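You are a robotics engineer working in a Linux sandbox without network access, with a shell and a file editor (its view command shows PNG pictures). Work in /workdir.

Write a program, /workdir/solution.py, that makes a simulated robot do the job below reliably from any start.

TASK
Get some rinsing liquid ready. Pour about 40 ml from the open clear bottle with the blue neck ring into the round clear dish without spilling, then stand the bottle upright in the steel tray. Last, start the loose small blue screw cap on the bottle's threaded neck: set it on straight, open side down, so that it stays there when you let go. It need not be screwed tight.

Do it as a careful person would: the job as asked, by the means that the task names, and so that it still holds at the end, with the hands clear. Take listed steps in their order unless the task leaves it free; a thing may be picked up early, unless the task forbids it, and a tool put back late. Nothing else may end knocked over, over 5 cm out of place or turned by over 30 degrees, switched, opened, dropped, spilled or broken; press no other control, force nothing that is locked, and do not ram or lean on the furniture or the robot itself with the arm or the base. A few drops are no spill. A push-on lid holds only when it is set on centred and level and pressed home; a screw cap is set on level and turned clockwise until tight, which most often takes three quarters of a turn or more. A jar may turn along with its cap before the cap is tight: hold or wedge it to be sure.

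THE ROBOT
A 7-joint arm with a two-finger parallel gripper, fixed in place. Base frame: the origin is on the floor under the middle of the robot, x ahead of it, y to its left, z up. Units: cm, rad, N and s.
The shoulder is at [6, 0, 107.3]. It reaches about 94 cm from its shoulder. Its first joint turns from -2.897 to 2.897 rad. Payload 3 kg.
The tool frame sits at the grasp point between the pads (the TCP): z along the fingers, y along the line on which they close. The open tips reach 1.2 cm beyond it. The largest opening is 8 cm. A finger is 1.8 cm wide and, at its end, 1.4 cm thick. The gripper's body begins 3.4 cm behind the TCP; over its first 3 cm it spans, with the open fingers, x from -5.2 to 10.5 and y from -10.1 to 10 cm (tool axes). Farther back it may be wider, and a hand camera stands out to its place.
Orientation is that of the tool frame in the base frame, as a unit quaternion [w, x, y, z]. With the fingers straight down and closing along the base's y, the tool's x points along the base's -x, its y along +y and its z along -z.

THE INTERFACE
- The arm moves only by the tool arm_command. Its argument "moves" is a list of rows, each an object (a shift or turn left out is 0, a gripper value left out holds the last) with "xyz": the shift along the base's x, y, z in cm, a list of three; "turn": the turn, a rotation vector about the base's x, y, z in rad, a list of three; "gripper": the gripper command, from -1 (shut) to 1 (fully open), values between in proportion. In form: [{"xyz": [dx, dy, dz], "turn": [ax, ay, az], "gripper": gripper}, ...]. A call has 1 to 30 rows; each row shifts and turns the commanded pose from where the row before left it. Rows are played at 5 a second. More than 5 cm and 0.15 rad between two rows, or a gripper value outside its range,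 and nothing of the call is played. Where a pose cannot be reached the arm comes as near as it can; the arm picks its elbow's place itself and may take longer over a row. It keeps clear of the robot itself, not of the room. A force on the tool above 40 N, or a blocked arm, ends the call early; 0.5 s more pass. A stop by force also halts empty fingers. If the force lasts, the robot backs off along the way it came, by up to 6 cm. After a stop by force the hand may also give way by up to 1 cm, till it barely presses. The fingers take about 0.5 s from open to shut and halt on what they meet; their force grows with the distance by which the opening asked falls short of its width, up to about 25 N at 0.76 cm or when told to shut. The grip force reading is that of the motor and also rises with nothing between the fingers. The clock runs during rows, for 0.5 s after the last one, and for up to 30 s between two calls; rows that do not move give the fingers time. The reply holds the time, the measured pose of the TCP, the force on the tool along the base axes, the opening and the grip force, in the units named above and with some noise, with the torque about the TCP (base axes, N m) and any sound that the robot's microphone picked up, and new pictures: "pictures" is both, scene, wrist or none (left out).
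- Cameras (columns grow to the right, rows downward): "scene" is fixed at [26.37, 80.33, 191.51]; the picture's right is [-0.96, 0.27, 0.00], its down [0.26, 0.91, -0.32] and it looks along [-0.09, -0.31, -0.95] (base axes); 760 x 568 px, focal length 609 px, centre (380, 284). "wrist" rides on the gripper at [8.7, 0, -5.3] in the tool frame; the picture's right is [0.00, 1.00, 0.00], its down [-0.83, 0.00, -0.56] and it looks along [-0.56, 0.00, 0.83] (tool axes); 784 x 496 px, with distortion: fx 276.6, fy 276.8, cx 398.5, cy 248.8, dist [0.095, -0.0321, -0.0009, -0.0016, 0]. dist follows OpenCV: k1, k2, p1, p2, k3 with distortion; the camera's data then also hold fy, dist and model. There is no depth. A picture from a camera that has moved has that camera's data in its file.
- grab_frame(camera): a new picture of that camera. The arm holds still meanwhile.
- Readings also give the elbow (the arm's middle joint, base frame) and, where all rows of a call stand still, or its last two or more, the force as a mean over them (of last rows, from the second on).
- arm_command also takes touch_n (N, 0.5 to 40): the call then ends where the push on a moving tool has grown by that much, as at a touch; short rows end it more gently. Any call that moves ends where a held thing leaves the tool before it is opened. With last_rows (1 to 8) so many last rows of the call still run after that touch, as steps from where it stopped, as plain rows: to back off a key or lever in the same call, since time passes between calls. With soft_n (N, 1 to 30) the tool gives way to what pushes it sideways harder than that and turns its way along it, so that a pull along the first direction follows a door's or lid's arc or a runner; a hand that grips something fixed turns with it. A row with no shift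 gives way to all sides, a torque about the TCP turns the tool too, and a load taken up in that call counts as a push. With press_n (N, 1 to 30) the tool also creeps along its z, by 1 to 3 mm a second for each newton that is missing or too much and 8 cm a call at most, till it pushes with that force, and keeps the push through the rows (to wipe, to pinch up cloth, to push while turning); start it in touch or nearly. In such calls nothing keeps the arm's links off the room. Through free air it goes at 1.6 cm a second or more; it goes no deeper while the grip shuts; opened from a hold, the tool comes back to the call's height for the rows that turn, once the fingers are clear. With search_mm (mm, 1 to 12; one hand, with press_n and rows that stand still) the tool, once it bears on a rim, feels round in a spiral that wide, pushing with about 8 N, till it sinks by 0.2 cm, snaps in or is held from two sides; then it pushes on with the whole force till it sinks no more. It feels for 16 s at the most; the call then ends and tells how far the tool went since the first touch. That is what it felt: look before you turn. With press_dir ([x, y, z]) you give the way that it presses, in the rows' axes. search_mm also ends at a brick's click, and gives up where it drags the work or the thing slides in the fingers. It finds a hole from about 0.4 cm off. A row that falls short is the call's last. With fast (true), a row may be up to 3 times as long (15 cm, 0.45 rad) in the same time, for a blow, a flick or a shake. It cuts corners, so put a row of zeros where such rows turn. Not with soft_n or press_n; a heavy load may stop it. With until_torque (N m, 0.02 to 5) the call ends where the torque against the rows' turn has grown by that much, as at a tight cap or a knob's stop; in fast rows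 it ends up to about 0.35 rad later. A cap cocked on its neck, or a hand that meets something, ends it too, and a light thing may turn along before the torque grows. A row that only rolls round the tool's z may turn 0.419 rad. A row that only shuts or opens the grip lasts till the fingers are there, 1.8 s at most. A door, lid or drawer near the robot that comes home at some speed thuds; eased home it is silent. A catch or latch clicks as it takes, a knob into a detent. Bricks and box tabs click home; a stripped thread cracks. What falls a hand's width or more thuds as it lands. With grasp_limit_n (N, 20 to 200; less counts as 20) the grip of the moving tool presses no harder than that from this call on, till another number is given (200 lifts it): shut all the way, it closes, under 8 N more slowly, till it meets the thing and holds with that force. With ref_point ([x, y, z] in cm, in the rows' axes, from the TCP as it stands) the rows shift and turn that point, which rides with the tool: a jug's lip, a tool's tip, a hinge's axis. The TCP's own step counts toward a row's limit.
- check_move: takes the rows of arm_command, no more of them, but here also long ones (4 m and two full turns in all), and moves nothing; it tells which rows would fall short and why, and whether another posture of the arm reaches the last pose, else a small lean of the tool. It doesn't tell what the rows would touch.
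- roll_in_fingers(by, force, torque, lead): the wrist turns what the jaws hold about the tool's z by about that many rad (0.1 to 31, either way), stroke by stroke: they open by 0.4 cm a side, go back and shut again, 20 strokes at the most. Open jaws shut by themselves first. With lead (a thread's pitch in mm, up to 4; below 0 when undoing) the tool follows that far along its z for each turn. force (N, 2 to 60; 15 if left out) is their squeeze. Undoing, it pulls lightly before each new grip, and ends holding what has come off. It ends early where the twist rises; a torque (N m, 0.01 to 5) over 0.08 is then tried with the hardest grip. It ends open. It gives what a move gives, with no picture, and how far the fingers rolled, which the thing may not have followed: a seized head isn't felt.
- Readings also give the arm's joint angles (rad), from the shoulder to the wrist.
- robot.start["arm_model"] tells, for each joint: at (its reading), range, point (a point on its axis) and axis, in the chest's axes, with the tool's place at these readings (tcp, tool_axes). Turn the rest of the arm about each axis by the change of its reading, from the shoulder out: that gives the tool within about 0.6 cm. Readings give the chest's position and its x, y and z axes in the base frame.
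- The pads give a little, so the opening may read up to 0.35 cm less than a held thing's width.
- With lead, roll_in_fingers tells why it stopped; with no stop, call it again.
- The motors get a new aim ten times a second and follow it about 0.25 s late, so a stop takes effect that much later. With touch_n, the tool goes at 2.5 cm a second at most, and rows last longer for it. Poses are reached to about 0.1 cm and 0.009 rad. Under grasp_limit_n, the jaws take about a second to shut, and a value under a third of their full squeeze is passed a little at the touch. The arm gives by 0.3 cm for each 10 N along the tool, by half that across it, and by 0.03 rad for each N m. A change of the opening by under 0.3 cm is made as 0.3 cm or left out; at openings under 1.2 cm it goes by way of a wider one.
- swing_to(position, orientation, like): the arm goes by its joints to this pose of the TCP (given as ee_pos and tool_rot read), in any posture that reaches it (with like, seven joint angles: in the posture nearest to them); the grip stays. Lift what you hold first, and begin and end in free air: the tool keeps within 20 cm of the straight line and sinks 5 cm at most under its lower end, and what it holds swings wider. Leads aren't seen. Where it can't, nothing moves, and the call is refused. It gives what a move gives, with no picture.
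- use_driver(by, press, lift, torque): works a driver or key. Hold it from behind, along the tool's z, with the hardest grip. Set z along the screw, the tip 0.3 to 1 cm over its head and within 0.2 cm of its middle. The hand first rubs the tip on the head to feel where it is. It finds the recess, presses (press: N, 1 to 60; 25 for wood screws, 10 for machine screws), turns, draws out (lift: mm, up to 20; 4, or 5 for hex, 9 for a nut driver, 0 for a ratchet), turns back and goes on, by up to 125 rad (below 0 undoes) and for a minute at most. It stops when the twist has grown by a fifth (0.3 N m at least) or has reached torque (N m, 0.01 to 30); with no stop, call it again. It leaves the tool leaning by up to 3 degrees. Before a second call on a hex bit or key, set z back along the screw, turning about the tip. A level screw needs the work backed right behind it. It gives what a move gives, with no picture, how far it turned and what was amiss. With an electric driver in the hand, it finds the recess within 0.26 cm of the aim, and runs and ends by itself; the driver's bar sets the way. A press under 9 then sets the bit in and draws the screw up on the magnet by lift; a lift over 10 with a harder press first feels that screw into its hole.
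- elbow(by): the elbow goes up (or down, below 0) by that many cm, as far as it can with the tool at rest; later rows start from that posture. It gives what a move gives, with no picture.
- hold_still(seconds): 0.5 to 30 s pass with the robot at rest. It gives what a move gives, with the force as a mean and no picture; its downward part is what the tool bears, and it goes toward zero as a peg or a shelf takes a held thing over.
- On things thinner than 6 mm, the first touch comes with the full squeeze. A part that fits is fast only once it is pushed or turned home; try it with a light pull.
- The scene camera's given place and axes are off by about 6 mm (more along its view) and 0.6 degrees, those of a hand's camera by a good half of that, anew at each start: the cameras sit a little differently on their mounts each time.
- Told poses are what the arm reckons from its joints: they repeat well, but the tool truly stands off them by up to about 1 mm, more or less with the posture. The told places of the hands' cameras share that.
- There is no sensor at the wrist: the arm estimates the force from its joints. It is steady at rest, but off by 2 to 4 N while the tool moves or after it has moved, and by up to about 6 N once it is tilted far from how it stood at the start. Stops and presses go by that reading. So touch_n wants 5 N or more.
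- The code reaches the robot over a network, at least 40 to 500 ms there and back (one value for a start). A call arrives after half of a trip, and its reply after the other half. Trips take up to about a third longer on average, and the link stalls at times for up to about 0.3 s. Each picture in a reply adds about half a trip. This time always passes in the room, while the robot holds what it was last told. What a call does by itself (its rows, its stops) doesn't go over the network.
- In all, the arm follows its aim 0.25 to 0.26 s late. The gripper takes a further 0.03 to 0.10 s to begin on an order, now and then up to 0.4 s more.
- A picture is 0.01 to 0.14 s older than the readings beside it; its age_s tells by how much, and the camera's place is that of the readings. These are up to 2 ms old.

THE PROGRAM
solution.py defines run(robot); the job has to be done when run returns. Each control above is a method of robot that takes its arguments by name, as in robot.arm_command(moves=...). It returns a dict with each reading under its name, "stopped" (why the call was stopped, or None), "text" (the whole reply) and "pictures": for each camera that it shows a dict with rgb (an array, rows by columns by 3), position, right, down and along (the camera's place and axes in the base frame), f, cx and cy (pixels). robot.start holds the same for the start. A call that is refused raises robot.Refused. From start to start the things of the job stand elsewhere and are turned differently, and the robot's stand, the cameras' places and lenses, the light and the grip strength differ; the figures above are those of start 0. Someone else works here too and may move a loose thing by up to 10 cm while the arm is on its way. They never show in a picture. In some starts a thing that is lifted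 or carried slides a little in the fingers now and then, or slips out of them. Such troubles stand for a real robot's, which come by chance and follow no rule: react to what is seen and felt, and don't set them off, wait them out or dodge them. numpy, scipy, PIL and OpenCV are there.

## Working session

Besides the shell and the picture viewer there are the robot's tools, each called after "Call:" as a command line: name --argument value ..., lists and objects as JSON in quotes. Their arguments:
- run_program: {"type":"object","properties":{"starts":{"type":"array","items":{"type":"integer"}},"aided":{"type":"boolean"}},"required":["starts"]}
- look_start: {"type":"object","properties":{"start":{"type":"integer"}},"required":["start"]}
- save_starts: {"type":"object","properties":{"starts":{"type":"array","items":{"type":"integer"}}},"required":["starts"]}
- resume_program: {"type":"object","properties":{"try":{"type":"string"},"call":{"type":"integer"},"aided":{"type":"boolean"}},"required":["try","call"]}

Start 0 reads:
time_s: 0.0
ee_pos: [-12.55, 35.16, 125.71]
tool_rot: [-0.001, 0.0, 1.0, 0.0]
ft_force: [0.0, 0.0, 0.0]
wrist_torque: [0.0, 0.0, 0.0]
gripper_width: 7.99
gripper_force: 0.0
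joint angles: [0.916, -0.777, 0.733, 2.053, 0.494, 1.703, 1.557]
elbow: [-9.2, -10.8, 134.09]
chest position: [0.01, 0.01, 107.29]
chest axes: [[1.0, 0.0, 0.0], [0.0, 1.0, 0.0], [0.0, 0.0, 1.0]]
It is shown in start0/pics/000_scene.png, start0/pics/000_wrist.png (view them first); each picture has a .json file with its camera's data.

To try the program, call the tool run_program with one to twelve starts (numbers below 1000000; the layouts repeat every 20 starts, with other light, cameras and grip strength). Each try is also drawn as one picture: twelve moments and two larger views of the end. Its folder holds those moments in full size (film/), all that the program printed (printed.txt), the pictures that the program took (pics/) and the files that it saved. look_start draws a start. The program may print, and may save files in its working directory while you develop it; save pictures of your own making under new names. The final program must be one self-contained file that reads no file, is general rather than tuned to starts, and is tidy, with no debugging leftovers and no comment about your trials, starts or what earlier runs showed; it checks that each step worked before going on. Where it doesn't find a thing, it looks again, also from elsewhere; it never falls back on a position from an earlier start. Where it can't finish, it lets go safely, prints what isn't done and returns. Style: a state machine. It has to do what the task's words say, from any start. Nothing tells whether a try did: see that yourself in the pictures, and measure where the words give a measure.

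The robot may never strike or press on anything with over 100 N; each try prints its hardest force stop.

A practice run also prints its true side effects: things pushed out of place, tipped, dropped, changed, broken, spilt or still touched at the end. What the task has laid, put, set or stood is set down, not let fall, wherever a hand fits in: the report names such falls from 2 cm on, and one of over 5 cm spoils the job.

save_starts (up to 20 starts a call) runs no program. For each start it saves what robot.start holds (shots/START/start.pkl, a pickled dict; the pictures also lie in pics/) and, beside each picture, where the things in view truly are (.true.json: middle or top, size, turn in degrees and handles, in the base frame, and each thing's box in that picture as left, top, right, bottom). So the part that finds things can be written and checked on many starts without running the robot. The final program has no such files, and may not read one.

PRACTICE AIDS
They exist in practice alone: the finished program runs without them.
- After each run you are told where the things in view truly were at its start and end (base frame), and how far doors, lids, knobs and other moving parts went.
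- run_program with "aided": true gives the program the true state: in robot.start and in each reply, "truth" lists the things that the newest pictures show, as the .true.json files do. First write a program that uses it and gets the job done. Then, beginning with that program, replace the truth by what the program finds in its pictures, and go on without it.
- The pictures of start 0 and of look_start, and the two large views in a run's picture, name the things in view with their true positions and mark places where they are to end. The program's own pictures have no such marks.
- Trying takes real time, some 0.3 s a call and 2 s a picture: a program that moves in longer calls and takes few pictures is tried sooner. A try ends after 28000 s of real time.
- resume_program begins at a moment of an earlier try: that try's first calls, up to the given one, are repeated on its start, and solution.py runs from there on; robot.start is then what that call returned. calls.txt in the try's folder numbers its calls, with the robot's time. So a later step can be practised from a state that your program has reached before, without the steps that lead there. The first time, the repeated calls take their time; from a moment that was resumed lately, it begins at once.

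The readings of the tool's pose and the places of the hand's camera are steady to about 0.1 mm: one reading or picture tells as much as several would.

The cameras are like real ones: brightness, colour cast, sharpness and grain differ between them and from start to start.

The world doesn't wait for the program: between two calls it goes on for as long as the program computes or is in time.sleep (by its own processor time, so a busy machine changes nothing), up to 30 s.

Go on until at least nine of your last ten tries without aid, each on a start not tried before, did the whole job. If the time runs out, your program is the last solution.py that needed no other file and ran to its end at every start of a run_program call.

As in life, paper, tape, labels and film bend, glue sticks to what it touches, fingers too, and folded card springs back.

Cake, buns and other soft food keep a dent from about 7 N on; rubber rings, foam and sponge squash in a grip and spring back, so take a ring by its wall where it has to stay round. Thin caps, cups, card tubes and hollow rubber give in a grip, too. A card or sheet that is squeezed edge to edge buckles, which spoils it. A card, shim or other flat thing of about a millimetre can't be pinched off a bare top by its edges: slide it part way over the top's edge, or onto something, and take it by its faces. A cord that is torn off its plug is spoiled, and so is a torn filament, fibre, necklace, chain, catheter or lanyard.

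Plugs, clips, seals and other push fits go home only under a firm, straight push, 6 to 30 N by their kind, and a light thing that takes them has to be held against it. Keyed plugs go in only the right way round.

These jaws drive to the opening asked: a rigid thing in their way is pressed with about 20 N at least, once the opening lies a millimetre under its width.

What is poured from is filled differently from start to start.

```bash
cd /workdir; ls -laR . | head -50; cat start0/pics/*.json; nproc; free -g; python3 -c "import cv2, scipy, numpy, sys; print(cv2.__version__, scipy.__version__, numpy.__version__, sys.version)"; pip list 2>/dev/null
```

```text
.:
total 16
drwxr-xr-x  4 agent agent 4096 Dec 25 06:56 .
drwxr-xr-x 22 root  root  4096 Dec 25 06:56 ..
drwxr-xr-x  2 agent agent 4096 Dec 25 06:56 pics
drwxr-xr-x  3 agent agent 4096 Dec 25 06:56 start0

./pics:
total 8
drwxr-xr-x 2 agent agent 4096 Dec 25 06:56 .
drwxr-xr-x 4 agent agent 4096 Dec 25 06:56 ..

./start0:
total 12
drwxr-xr-x 3 agent agent 4096 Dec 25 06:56 .
drwxr-xr-x 4 agent agent 4096 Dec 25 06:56 ..
drwxr-xr-x 2 agent agent 4096 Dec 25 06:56 pics

./start0/pics:
total 984
drwxr-xr-x 2 agent agent   4096 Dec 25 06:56 .
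drwxr-xr-x 3 agent agent   4096 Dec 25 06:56 ..
-rw-r--r-- 1 agent agent    196 Jan  1  1970 000_scene.json
-rw-r--r-- 1 agent agent 511050 Jan  1  1970 000_scene.png
-rw-r--r-- 1 agent agent    274 Jan  1  1970 000_wrist.json
-rw-r--r-- 1 agent agent 476766 Jan  1  1970 000_wrist.png
{"position": [26.37, 80.33, 191.51], "right": [-0.9623, 0.2721, 0.0], "down": [0.2576, 0.9109, -0.3222], "along": [-0.0877, -0.3101, -0.9467], "f": 608.8, "cx": 380.0, "cy": 284.0, "age_s": 0.052}{"position": [-21.32, 35.26, 131.09], "right": [0.0011, 1.0, -0.001], "down": [0.8279, -0.0003, 0.5609], "along": [0.5609, -0.0015, -0.8279], "f": 276.6, "cx": 398.5, "cy": 248.8, "fy": 276.8, "dist": [0.095, -0.0321, -0.0009, -0.0016, 0], "model": "radial", "age_s": 0.044}2
               total        used        free      shared  buff/cache   available
Mem:               3           0           3           0           0           3
Swap:              0           0           0
4.12.0 1.16.1 2.3.5 3.13.15 (main, Aug  5 2026, 12:25:43) [GCC 15.3.0]
```

View /workdir/start0/pics/000_scene.png

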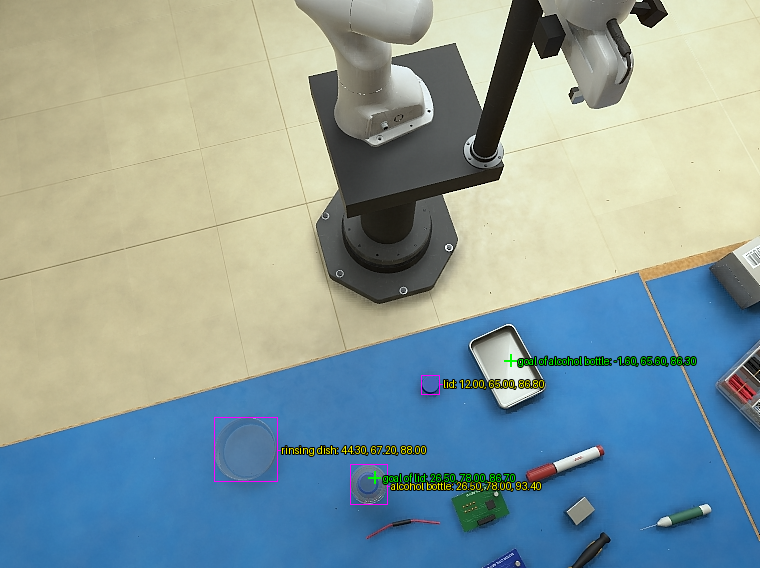

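View /workdir/start0/pics/000_wrist.png

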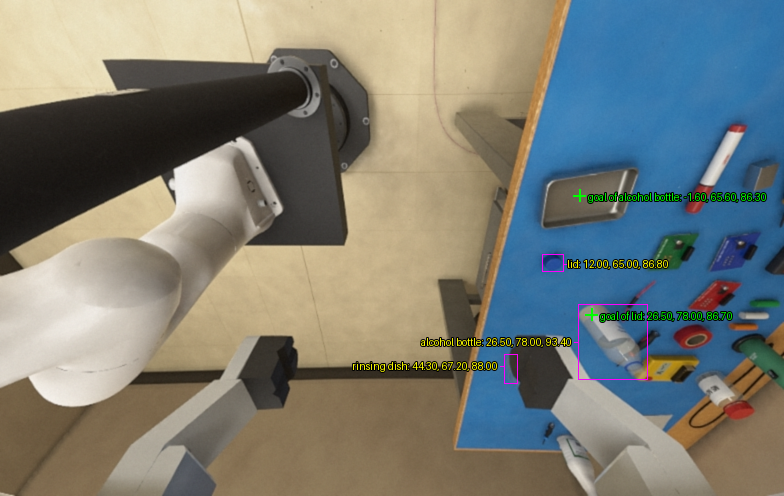

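Call:
save_starts --starts '[0,1,2,3,4,5,6,7,8,9,10,11,12,13,14,15,16,17,18,19]'

```text
shots/0: start.pkl, pics/000_scene.true.json, pics/000_wrist.true.json
shots/1: start.pkl, pics/000_scene.true.json, pics/000_wrist.true.json
shots/2: start.pkl, pics/000_scene.true.json, pics/000_wrist.true.json
shots/3: start.pkl, pics/000_scene.true.json, pics/000_wrist.true.json
shots/4: start.pkl, pics/000_scene.true.json, pics/000_wrist.true.json
shots/5: start.pkl, pics/000_scene.true.json, pics/000_wrist.true.json
shots/6: start.pkl, pics/000_scene.true.json, pics/000_wrist.true.json
shots/7: start.pkl, pics/000_scene.true.json, pics/000_wrist.true.json
shots/8: start.pkl, pics/000_scene.true.json, pics/000_wrist.true.json
shots/9: start.pkl, pics/000_scene.true.json, pics/000_wrist.true.json
shots/10: start.pkl, pics/000_scene.true.json, pics/000_wrist.true.json
shots/11: start.pkl, pics/000_scene.true.json, pics/000_wrist.true.json
shots/12: start.pkl, pics/000_scene.true.json, pics/000_wrist.true.json
shots/13: start.pkl, pics/000_scene.true.json, pics/000_wrist.true.json
shots/14: start.pkl, pics/000_scene.true.json, pics/000_wrist.true.json
shots/15: start.pkl, pics/000_scene.true.json, pics/000_wrist.true.json
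shots/16: start.pkl, pics/000_scene.true.json, pics/000_wrist.true.json
shots/17: start.pkl, pics/000_scene.true.json, pics/000_wrist.true.json
shots/18: start.pkl, pics/000_scene.true.json, pics/000_wrist.true.json
shots/19: start.pkl, pics/000_scene.true.json, pics/000_wrist.true.json
```

```bash
cd /workdir; ls -R shots/0; cat shots/0/pics/000_scene.true.json; echo; cat shots/0/pics/000_wrist.true.json; python3 -c "
import pickle
d=pickle.load(open('shots/0/start.pkl','rb'))
for k,v in d.items():
    if k=='pictures':
        for c,p in v.items():
            print(c,{a:(b if a!='rgb' else b.shape) for a,b in p.items()})
    else: print(k,repr(v))
"
```

```text
shots/0:
pics
start.pkl

shots/0/pics:
000_scene.json
000_scene.png
000_scene.true.json
000_wrist.json
000_wrist.png
000_wrist.true.json
{"time_s": 0.0, "things": [{"name": "alcohol bottle", "centre": [26.5, 78.0, 93.4], "size": [5.6, 5.6, 14.8], "yaw": -134.0, "tilt": 0, "foot_top_z": [86.0, 100.8], "box": [350, 464, 387, 504]}, {"name": "rinsing dish", "centre": [44.3, 67.2, 88.0], "size": [10.0, 9.8, 4.0], "yaw": -74.0, "tilt": 0, "foot_top_z": [86.0, 90.0], "box": [214, 417, 277, 481]}, {"name": "steel parts tray", "top": [-1.6, 65.6, 86.3], "size": [11.6, 7.6], "yaw": 97.0}, {"name": "lid", "centre": [12.0, 65.0, 86.8], "size": [3.0, 3.0, 1.6], "yaw": 0.0, "tilt": 0, "foot_top_z": [86.0, 87.6], "box": [421, 375, 439, 394]}]}
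{"time_s": 0.0, "things": [{"name": "alcohol bottle", "centre": [26.5, 78.0, 93.4], "size": [5.6, 5.6, 14.8], "yaw": -134.0, "tilt": 0, "foot_top_z": [86.0, 100.8], "box": [578, 304, 647, 379]}, {"name": "rinsing dish", "centre": [44.3, 67.2, 88.0], "size": [10.0, 9.8, 4.0], "yaw": -74.0, "tilt": 0, "foot_top_z": [86.0, 90.0], "box": [504, 354, 517, 383]}, {"name": "steel parts tray", "top": [-1.6, 65.6, 86.3], "size": [11.6, 7.6], "yaw": 97.0}, {"name": "lid", "centre": [12.0, 65.0, 86.8], "size": [3.0, 3.0, 1.6], "yaw": 0.0, "tilt": 0, "foot_top_z": [86.0, 87.6], "box": [542, 254, 563, 271]}]}stopped None
text 'time_s: 0.0\nee_pos: [-12.55, 35.16, 125.71]\ntool_rot: [-0.001, 0.0, 1.0, 0.0]\nft_force: [0.0, 0.0, 0.0]\nwrist_torque: [0.0, 0.0, 0.0]\ngripper_width: 7.99\ngripper_force: 0.0\njoint angles: [0.916, -0.777, 0.733, 2.053, 0.494, 1.703, 1.557]\nelbow: [-9.2, -10.8, 134.09]\nchest position: [0.01, 0.01, 107.29]\nchest axes: [[1.0, 0.0, 0.0], [0.0, 1.0, 0.0], [0.0, 0.0, 1.0]]'
time_s 0.0
ee_pos [-12.55, 35.16, 125.71]
tool_rot [-0.001, 0.0, 1.0, 0.0]
ft_force [0.0, 0.0, 0.0]
wrist_torque [0.0, 0.0, 0.0]
gripper_width 7.99
gripper_force 0.0
joint angles [0.916, -0.777, 0.733, 2.053, 0.494, 1.703, 1.557]
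elbow [-9.2, -10.8, 134.09]
chest position [0.01, 0.01, 107.29]
chest axes [[1.0, 0.0, 0.0], [0.0, 1.0, 0.0], [0.0, 0.0, 1.0]]
scene {'position': array([ 26.37,  80.33, 191.51]), 'right': array([-0.9623,  0.2721,  0.    ]), 'down': array([ 0.2576,  0.9109, -0.3222]), 'along': array([-0.0877, -0.3101, -0.9467]), 'f': 608.8, 'cx': 380.0, 'cy': 284.0, 'age_s': 0.052, 'rgb': (568, 760, 3)}
wrist {'position': array([-21.32,  35.26, 131.09]), 'right': array([ 0.0011,  1.    , -0.001 ]), 'down': array([ 8.279e-01, -3.000e-04,  5.609e-01]), 'along': array([ 0.5609, -0.0015, -0.8279]), 'f': 276.6, 'cx': 398.5, 'cy': 248.8, 'fy': 276.8, 'dist': array([ 0.095 , -0.0321, -0.0009, -0.0016,  0.    ]), 'model': 'radial', 'age_s': 0.044, 'rgb': (496, 784, 3)}
arm_model {'at': [0.917, -0.77737, 0.73269, 2.05216, 0.49445, 1.70414, 1.55753], 'range': [[-2.86234, 2.86234], [-1.72788, 1.72788], [-2.86234, 2.86234], [0.10472, 3.03687], [-2.86234, 2.86234], [-0.57596, 3.12414], [-3.64774, 2.07694]], 'point': [[6.0, 0.0, 0.0], [6.0, 0.0, 0.0], [-7.48, -17.59, 22.52], [-9.2, -10.77, 26.83], [-12.64, 26.38, 39.1], [-12.64, 26.38, 39.1], [-12.54, 35.17, 28.4]], 'axis': [[0.0, 0.0, 1.0], [-0.7938, 0.6082, 0.0], [-0.4266, -0.5567, 0.7128], [-0.88, 0.0737, -0.4692], [0.0125, 0.9912, 0.1321], [-0.9999, 0.0125, 0.0013], [-0.0013, -0.0008, -1.0]], 'slides': [False, False, False, False, False, False, False], 'tcp': [-12.56, 35.17, 18.4], 'tool_axes': [[-1.0, -0.0008, 0.0013], [-0.0008, 1.0, -0.0008], [-0.0013, -0.0008, -1.0]]}
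```

```bash
cd /workdir; python3 -c "
import pickle,json
import numpy as np, cv2
for s in range(20):
    d=pickle.load(open(f'shots/{s}/start.pkl','rb'))
    t=json.load(open(f'shots/{s}/pics/000_scene.true.json'))
    print(s,d['ee_pos'],d['tool_rot'],d['chest position'],d['joint angles'])
    c=d['pictures']['scene']; print('   cam',c['position'],c['along'],c['f'], c['rgb'].shape, d['pictures']['wrist']['f'], d['pictures']['wrist']['dist'])
    for th in t['things']:
        print('    ',th['name'],th.get('centre',th.get('top')),th['size'],th['yaw'],th.get('foot_top_z'))
ims=[pickle.load(open(f'shots/{s}/start.pkl','rb'))['pictures']['scene']['rgb'] for s in range(20)]
for k in range(5):
    m=np.vstack([np.hstack(ims[4*k:4*k+2]),np.hstack(ims[4*k+2:4*k+4])])
    cv2.imwrite(f'pics/m{k}.png',m[:,:,::-1])
"
```

```text
0 [-12.55, 35.16, 125.71] [-0.001, 0.0, 1.0, 0.0] [0.01, 0.01, 107.29] [0.916, -0.777, 0.733, 2.053, 0.494, 1.703, 1.557]
   cam [ 26.37  80.33 191.51] [-0.0877 -0.3101 -0.9467] 608.8 (568, 760, 3) 276.6 [ 0.095  -0.0321 -0.0009 -0.0016  0.    ]
     alcohol bottle [26.5, 78.0, 93.4] [5.6, 5.6, 14.8] -134.0 [86.0, 100.8]
     rinsing dish [44.3, 67.2, 88.0] [10.0, 9.8, 4.0] -74.0 [86.0, 90.0]
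     steel parts tray [-1.6, 65.6, 86.3] [11.6, 7.6] 97.0 None
     lid [12.0, 65.0, 86.8] [3.0, 3.0, 1.6] 0.0 [86.0, 87.6]
1 [3.68, 49.91, 117.76] [0.002, -0.003, 1.0, 0.002] [0.01, 0.01, 107.29] [0.759, -0.286, 0.763, 2.014, 0.199, 1.339, 1.45]
   cam [ 40.04  56.3  189.06] [-0.1472 -0.0566 -0.9875] 533.4 (568, 760, 3) 276.6 [ 0.095  -0.0321 -0.0009 -0.0016  0.    ]
     alcohol bottle [43.9, 50.8, 93.4] [5.6, 5.6, 14.8] -153.0 [86.0, 100.8]
     rinsing dish [55.6, 60.9, 88.0] [10.0, 9.8, 4.0] -102.0 [86.0, 90.0]
     steel parts tray [12.3, 65.2, 86.3] [11.6, 7.6] 14.0 None
     lid [12.0, 55.0, 86.8] [3.0, 3.0, 1.6] 0.0 [86.0, 87.6]
     steel parts tray [12.3, 65.2, 87.1] [13.0, 9.0, 2.2] 16.0 [86.0, 88.2]
     marker pen [-5.5, 73.5, 86.9] [13.5, 2.0, 1.8] 4.0 [86.0, 87.8]
     green circuit board [10.0, 76.0, 86.7] [8.0, 5.5, 1.5] 5.0 [86.0, 87.5]
     aluminium work block [-5.0, 81.0, 87.0] [4.0, 2.5, 2.0] 20.0 [86.0, 88.0]
     wire splice [23.0, 75.5, 86.3] [12.1, 1.8, 0.8] -5.0 [85.9, 86.8]
2 [23.6, 42.4, 119.93] [0.0, 0.0, 1.0, 0.0] [-0.01, -0.0, 107.28] [1.143, -0.323, 0.028, 2.086, 0.009, 1.377, 1.168]
   cam [ 29.97  65.98 178.3 ] [-0.1467 -0.2127 -0.966 ] 730.2 (568, 760, 3) 276.6 [ 0.095  -0.0321 -0.0009 -0.0016  0.    ]
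     alcohol bottle [21.5, 57.6, 93.4] [5.6, 5.6, 14.8] -85.0 [86.0, 100.8]
     rinsing dish [35.3, 57.3, 88.0] [10.0, 9.8, 4.0] 81.0 [86.0, 90.0]
     steel parts tray [14.6, 69.9, 86.3] [11.6, 7.6] 15.0 None
     lid [7.0, 60.0, 86.8] [3.0, 3.0, 1.6] 0.0 [86.0, 87.6]
     steel parts tray [14.6, 69.9, 87.1] [13.0, 9.0, 2.2] 17.0 [86.0, 88.2]
3 [40.75, 26.28, 121.83] [-0.001, 0.0, 1.0, -0.001] [0.0, 0.02, 107.31] [0.571, -0.391, 0.063, 2.098, 0.023, 1.435, 0.627]
   cam [ 68.41  41.63 224.92] [-0.1837 -0.1676 -0.9686] 780.3 (568, 760, 3) 276.6 [ 0.095  -0.0321 -0.0009 -0.0016  0.    ]
     alcohol bottle [65.5, 18.9, 93.4] [5.6, 5.6, 14.8] 174.0 [86.0, 100.8]
     rinsing dish [74.7, 8.6, 88.0] [10.0, 9.8, 4.0] -79.0 [86.0, 90.0]
     steel parts tray [32.2, 42.9, 86.3] [11.6, 7.6] -34.0 None
     lid [47.4, 30.4, 86.8] [3.0, 3.0, 1.6] -45.0 [86.0, 87.6]
     steel parts tray [32.2, 42.9, 87.1] [13.0, 9.0, 2.2] -32.0 [86.0, 88.2]
4 [-18.04, 36.89, 118.33] [0.0, 0.0, 1.0, 0.0] [-0.01, -0.01, 107.28] [1.19, -0.565, 0.763, 2.162, 0.384, 1.422, 1.808]
   cam [ 20.93  78.75 187.82] [-0.0878 -0.2806 -0.9558] 646.4 (568, 760, 3) 276.6 [ 0.095  -0.0321 -0.0009 -0.0016  0.    ]
     alcohol bottle [16.0, 70.5, 93.4] [5.6, 5.6, 14.8] 170.0 [86.0, 100.8]
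     rinsing dish [37.3, 69.0, 88.0] [10.0, 9.8, 4.0] 149.0 [86.0, 90.0]
     steel parts tray [1.8, 68.6, 86.3] [11.6, 7.6] 3.0 None
     lid [7.0, 60.0, 86.8] [3.0, 3.0, 1.6] 0.0 [86.0, 87.6]
5 [27.06, 48.69, 119.45] [0.0, -0.001, 1.0, -0.001] [-0.01, -0.0, 107.3] [1.141, -0.101, 0.021, 1.869, 0.002, 1.375, 1.161]
   cam [ 33.58  64.84 190.89] [-0.1038 -0.1058 -0.989 ] 558.7 (568, 760, 3) 276.6 [ 0.095  -0.0321 -0.0009 -0.0016  0.    ]
     alcohol bottle [24.2, 73.8, 93.4] [5.6, 5.6, 14.8] 51.0 [86.0, 100.8]
     rinsing dish [52.5, 67.3, 88.0] [10.0, 9.8, 4.0] 122.0 [86.0, 90.0]
     steel parts tray [1.3, 65.0, 86.3] [11.6, 7.6] -66.0 None
     lid [12.0, 60.0, 86.8] [3.0, 3.0, 1.6] 0.0 [86.0, 87.6]
     steel parts tray [1.3, 65.0, 87.1] [13.0, 9.0, 2.2] -64.0 [86.0, 88.2]
6 [22.71, 42.89, 119.03] [-0.001, 0.001, 1.0, 0.001] [-0.0, 0.0, 107.31] [1.276, -0.319, -0.068, 2.105, -0.021, 1.354, 1.22]
   cam [ 61.88  36.25 193.08] [-0.0487 -0.1535 -0.987 ] 775.8 (568, 760, 3) 276.6 [ 0.095  -0.0321 -0.0009 -0.0016  0.    ]
     alcohol bottle [57.9, 26.3, 93.4] [5.6, 5.6, 14.8] -42.0 [86.0, 100.8]
     rinsing dish [83.6, 14.1, 88.0] [10.0, 9.8, 4.0] -137.0 [86.0, 90.0]
     steel parts tray [39.4, 52.5, 86.3] [11.6, 7.6] 133.0 None
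     lid [47.4, 37.5, 86.8] [3.0, 3.0, 1.6] -45.0 [86.0, 87.6]
     steel parts tray [39.4, 52.5, 87.1] [13.0, 9.0, 2.2] 135.0 [86.0, 88.2]
7 [21.57, 43.53, 121.66] [-0.001, 0.001, 1.0, 0.0] [-0.0, 0.01, 107.28] [1.194, -0.311, 0.028, 2.03, 0.01, 1.421, 1.22]
   cam [ 16.1   73.36 181.17] [ 0.0585 -0.2933 -0.9542] 688.3 (568, 760, 3) 276.6 [ 0.095  -0.0321 -0.0009 -0.0016  0.    ]
     alcohol bottle [25.2, 53.6, 93.4] [5.6, 5.6, 14.8] -16.0 [86.0, 100.8]
     rinsing dish [30.8, 70.3, 88.0] [10.0, 9.8, 4.0] -22.0 [86.0, 90.0]
     steel parts tray [12.1, 70.8, 86.3] [11.6, 7.6] -9.0 None
     lid [12.0, 60.0, 86.8] [3.0, 3.0, 1.6] 0.0 [86.0, 87.6]
8 [20.92, 51.94, 121.84] [0.0, 0.0, 1.0, 0.0] [-0.0, -0.02, 107.31] [1.285, -0.068, 0.007, 1.77, 0.0, 1.44, 1.292]
   cam [ 57.54  44.3  180.01] [-0.3651 -0.0205 -0.9308] 583.4 (568, 760, 3) 276.6 [ 0.095  -0.0321 -0.0009 -0.0016  0.    ]
     alcohol bottle [27.9, 57.2, 93.4] [5.6, 5.6, 14.8] -96.0 [86.0, 100.8]
     rinsing dish [51.7, 50.9, 88.0] [10.0, 9.8, 4.0] -178.0 [86.0, 90.0]
     steel parts tray [8.8, 58.2, 86.3] [11.6, 7.6] -94.0 None
     lid [17.0, 55.0, 86.8] [3.0, 3.0, 1.6] 0.0 [86.0, 87.6]
     steel parts tray [8.8, 58.2, 87.1] [13.0, 9.0, 2.2] -92.0 [86.0, 88.2]
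     wire splice [28.0, 75.5, 86.3] [12.1, 1.8, 0.8] -5.0 [85.9, 86.8]
     green circuit board [15.0, 76.0, 86.7] [8.0, 5.5, 1.5] 5.0 [86.0, 87.5]
9 [48.46, -5.61, 125.51] [0.0, 0.001, 1.0, -0.001] [0.0, 0.0, 107.3] [-0.052, -0.4, -0.061, 2.012, -0.026, 1.529, -0.106]
   cam [ 22.28  21.42 184.92] [ 0.3606  0.1022 -0.9271] 629.2 (568, 760, 3) 276.6 [ 0.095  -0.0321 -0.0009 -0.0016  0.    ]
     alcohol bottle [78.6, 15.2, 93.4] [5.6, 5.6, 14.8] -151.0 [86.0, 100.8]
     rinsing dish [64.3, 24.9, 88.0] [10.0, 9.8, 4.0] 145.0 [86.0, 90.0]
     steel parts tray [41.0, 54.3, 86.3] [11.6, 7.6] 30.0 None
     lid [47.4, 37.5, 86.8] [3.0, 3.0, 1.6] -45.0 [86.0, 87.6]
10 [30.28, 22.67, 118.28] [-0.001, 0.0, 1.0, 0.0] [0.0, -0.01, 107.31] [0.777, -0.724, -0.019, 2.442, -0.01, 1.424, 0.764]
   cam [ 19.89  49.92 194.57] [ 0.0536 -0.0423 -0.9977] 674.6 (568, 760, 3) 276.6 [ 0.095  -0.0321 -0.0009 -0.0016  0.    ]
     alcohol bottle [29.3, 48.3, 93.4] [5.6, 5.6, 14.8] -49.0 [86.0, 100.8]
     rinsing dish [54.2, 61.2, 88.0] [10.0, 9.8, 4.0] -45.0 [86.0, 90.0]
     steel parts tray [4.0, 61.5, 86.3] [11.6, 7.6] -20.0 None
     lid [17.0, 55.0, 86.8] [3.0, 3.0, 1.6] 0.0 [86.0, 87.6]
11 [35.55, 15.95, 122.96] [0.0, 0.0, 1.0, 0.0] [-0.02, -0.0, 107.29] [0.389, -0.696, 0.072, 2.302, 0.047, 1.536, 0.443]
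   cam [ 43.76  51.92 185.28] [-0.3023 -0.0115 -0.9532] 666.0 (568, 760, 3) 276.6 [ 0.095  -0.0321 -0.0009 -0.0016  0.    ]
     alcohol bottle [41.9, 58.7, 93.4] [5.6, 5.6, 14.8] -101.0 [86.0, 100.8]
     rinsing dish [25.3, 61.0, 88.0] [10.0, 9.8, 4.0] 20.0 [86.0, 90.0]
     steel parts tray [0.5, 69.2, 86.3] [11.6, 7.6] -88.0 None
     lid [12.0, 65.0, 86.8] [3.0, 3.0, 1.6] 0.0 [86.0, 87.6]
12 [-13.91, 43.88, 125.12] [0.0, -0.001, 1.0, 0.0] [0.0, 0.0, 107.3] [1.737, -0.246, 0.223, 1.871, 0.054, 1.51, 1.95]
   cam [ 31.58  59.47 196.48] [-0.0359 -0.0436 -0.9984] 593.0 (568, 760, 3) 276.6 [ 0.095  -0.0321 -0.0009 -0.0016  0.    ]
     alcohol bottle [26.6, 71.1, 93.4] [5.6, 5.6, 14.8] -6.0 [86.0, 100.8]
     rinsing dish [60.7, 64.5, 88.0] [10.0, 9.8, 4.0] -99.0 [86.0, 90.0]
     steel parts tray [1.3, 67.6, 86.3] [11.6, 7.6] -28.0 None
     lid [12.0, 60.0, 86.8] [3.0, 3.0, 1.6] 0.0 [86.0, 87.6]
13 [-0.1, 43.12, 120.29] [0.0, 0.0, 1.0, 0.0] [0.01, -0.0, 107.29] [1.218, -0.435, 0.403, 2.138, 0.168, 1.41, 1.56]
   cam [ 16.72  58.99 188.58] [ 0.1308 -0.0754 -0.9885] 735.7 (568, 760, 3) 276.6 [ 0.095  -0.0321 -0.0009 -0.0016  0.    ]
     alcohol bottle [22.5, 60.0, 93.4] [5.6, 5.6, 14.8] 178.0 [86.0, 100.8]
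     rinsing dish [52.2, 62.0, 88.0] [10.0, 9.8, 4.0] -134.0 [86.0, 90.0]
     steel parts tray [9.3, 66.8, 86.3] [11.6, 7.6] -4.0 None
     lid [7.0, 55.0, 86.8] [3.0, 3.0, 1.6] 0.0 [86.0, 87.6]
     steel parts tray [9.3, 66.8, 87.1] [13.0, 9.0, 2.2] -2.0 [86.0, 88.2]
14 [41.58, 27.13, 123.48] [0.0, 0.0, 1.0, 0.0] [-0.0, 0.0, 107.31] [0.616, -0.351, 0.03, 2.021, 0.01, 1.471, 0.642]
   cam [ 65.05  27.52 226.76] [-0.1487 -0.0634 -0.9868] 780.3 (568, 760, 3) 276.6 [ 0.095  -0.0321 -0.0009 -0.0016  0.    ]
     alcohol bottle [57.5, 16.8, 93.4] [5.6, 5.6, 14.8] -30.0 [86.0, 100.8]
     rinsing dish [72.5, 0.4, 88.0] [10.0, 9.8, 4.0] -87.0 [86.0, 90.0]
     steel parts tray [37.4, 48.2, 86.3] [11.6, 7.6] -149.0 None
     lid [47.4, 30.4, 86.8] [3.0, 3.0, 1.6] -45.0 [86.0, 87.6]
     steel parts tray [37.4, 48.2, 87.1] [13.0, 9.0, 2.2] -147.0 [86.0, 88.2]
15 [-3.25, 47.55, 123.75] [0.0, -0.001, 1.0, 0.0] [-0.01, -0.0, 107.3] [0.771, -0.375, 0.815, 1.895, 0.271, 1.511, 1.534]
   cam [ 19.91  49.46 189.5 ] [ 0.0637  0.0782 -0.9949] 551.4 (568, 760, 3) 276.6 [ 0.095  -0.0321 -0.0009 -0.0016  0.    ]
     alcohol bottle [17.7, 61.0, 93.4] [5.6, 5.6, 14.8] 146.0 [86.0, 100.8]
     rinsing dish [54.6, 64.4, 88.0] [10.0, 9.8, 4.0] 143.0 [86.0, 90.0]
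     steel parts tray [5.0, 72.0, 86.3] [11.6, 7.6] -2.0 None
     lid [7.0, 60.0, 86.8] [3.0, 3.0, 1.6] 0.0 [86.0, 87.6]
16 [34.54, 35.8, 119.2] [0.0, 0.0, 1.0, 0.0] [-0.0, -0.0, 107.28] [0.86, -0.326, 0.031, 2.108, 0.01, 1.358, 0.888]
   cam [ 35.27  75.49 193.38] [-0.1074 -0.2512 -0.962 ] 553.0 (568, 760, 3) 276.6 [ 0.095  -0.0321 -0.0009 -0.0016  0.    ]
     alcohol bottle [26.2, 64.6, 93.4] [5.6, 5.6, 14.8] 39.0 [86.0, 100.8]
     rinsing dish [53.5, 70.9, 88.0] [10.0, 9.8, 4.0] 56.0 [86.0, 90.0]
     steel parts tray [-0.2, 50.8, 86.3] [11.6, 7.6] -162.0 None
     lid [12.0, 55.0, 86.8] [3.0, 3.0, 1.6] 0.0 [86.0, 87.6]
17 [25.11, 47.75, 123.84] [0.0, 0.0, 1.0, 0.0] [0.0, 0.01, 107.31] [1.169, -0.143, 0.019, 1.803, 0.003, 1.482, 1.187]
   cam [ 33.46  66.88 186.48] [-0.1162 -0.213  -0.9701] 694.6 (568, 760, 3) 276.6 [ 0.095  -0.0321 -0.0009 -0.0016  0.    ]
     alcohol bottle [21.8, 72.8, 93.4] [5.6, 5.6, 14.8] 65.0 [86.0, 100.8]
     rinsing dish [50.9, 56.5, 88.0] [10.0, 9.8, 4.0] -170.0 [86.0, 90.0]
     steel parts tray [2.5, 60.7, 86.3] [11.6, 7.6] 89.0 None
     lid [12.0, 60.0, 86.8] [3.0, 3.0, 1.6] 0.0 [86.0, 87.6]
18 [-15.18, 46.08, 122.24] [0.0, 0.0, 1.0, 0.0] [-0.01, 0.02, 107.29] [1.59, -0.185, 0.372, 1.873, 0.066, 1.44, 1.948]
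   cam [ 31.67  58.13 195.17] [-0.077  -0.1038 -0.9916] 571.0 (568, 760, 3) 276.6 [ 0.095  -0.0321 -0.0009 -0.0016  0.    ]
     alcohol bottle [28.8, 50.6, 93.4] [5.6, 5.6, 14.8] 91.0 [86.0, 100.8]
     rinsing dish [48.1, 67.5, 88.0] [10.0, 9.8, 4.0] 54.0 [86.0, 90.0]
     steel parts tray [4.0, 61.2, 86.3] [11.6, 7.6] -97.0 None
     lid [12.0, 55.0, 86.8] [3.0, 3.0, 1.6] 0.0 [86.0, 87.6]
     steel parts tray [4.0, 61.2, 87.1] [13.0, 9.0, 2.2] -95.0 [86.0, 88.2]
19 [17.72, 45.18, 124.6] [0.0, 0.0, 1.0, 0.0] [0.01, 0.01, 107.3] [1.278, -0.288, 0.033, 1.932, 0.009, 1.497, 1.309]
   cam [ 70.91  17.51 192.47] [-0.2843 -0.0033 -0.9587] 528.6 (568, 760, 3) 276.6 [ 0.095  -0.0321 -0.0009 -0.0016  0.    ]
     alcohol bottle [55.1, 15.3, 93.4] [5.6, 5.6, 14.8] 50.0 [86.0, 100.8]
     rinsing dish [75.3, 1.2, 88.0] [10.0, 9.8, 4.0] -35.0 [86.0, 90.0]
     steel parts tray [29.1, 45.2, 86.3] [11.6, 7.6] -67.0 None
     lid [43.8, 33.9, 86.8] [3.0, 3.0, 1.6] -45.0 [86.0, 87.6]
     steel parts tray [29.1, 45.2, 87.1] [13.0, 9.0, 2.2] -65.0 [86.0, 88.2]
```

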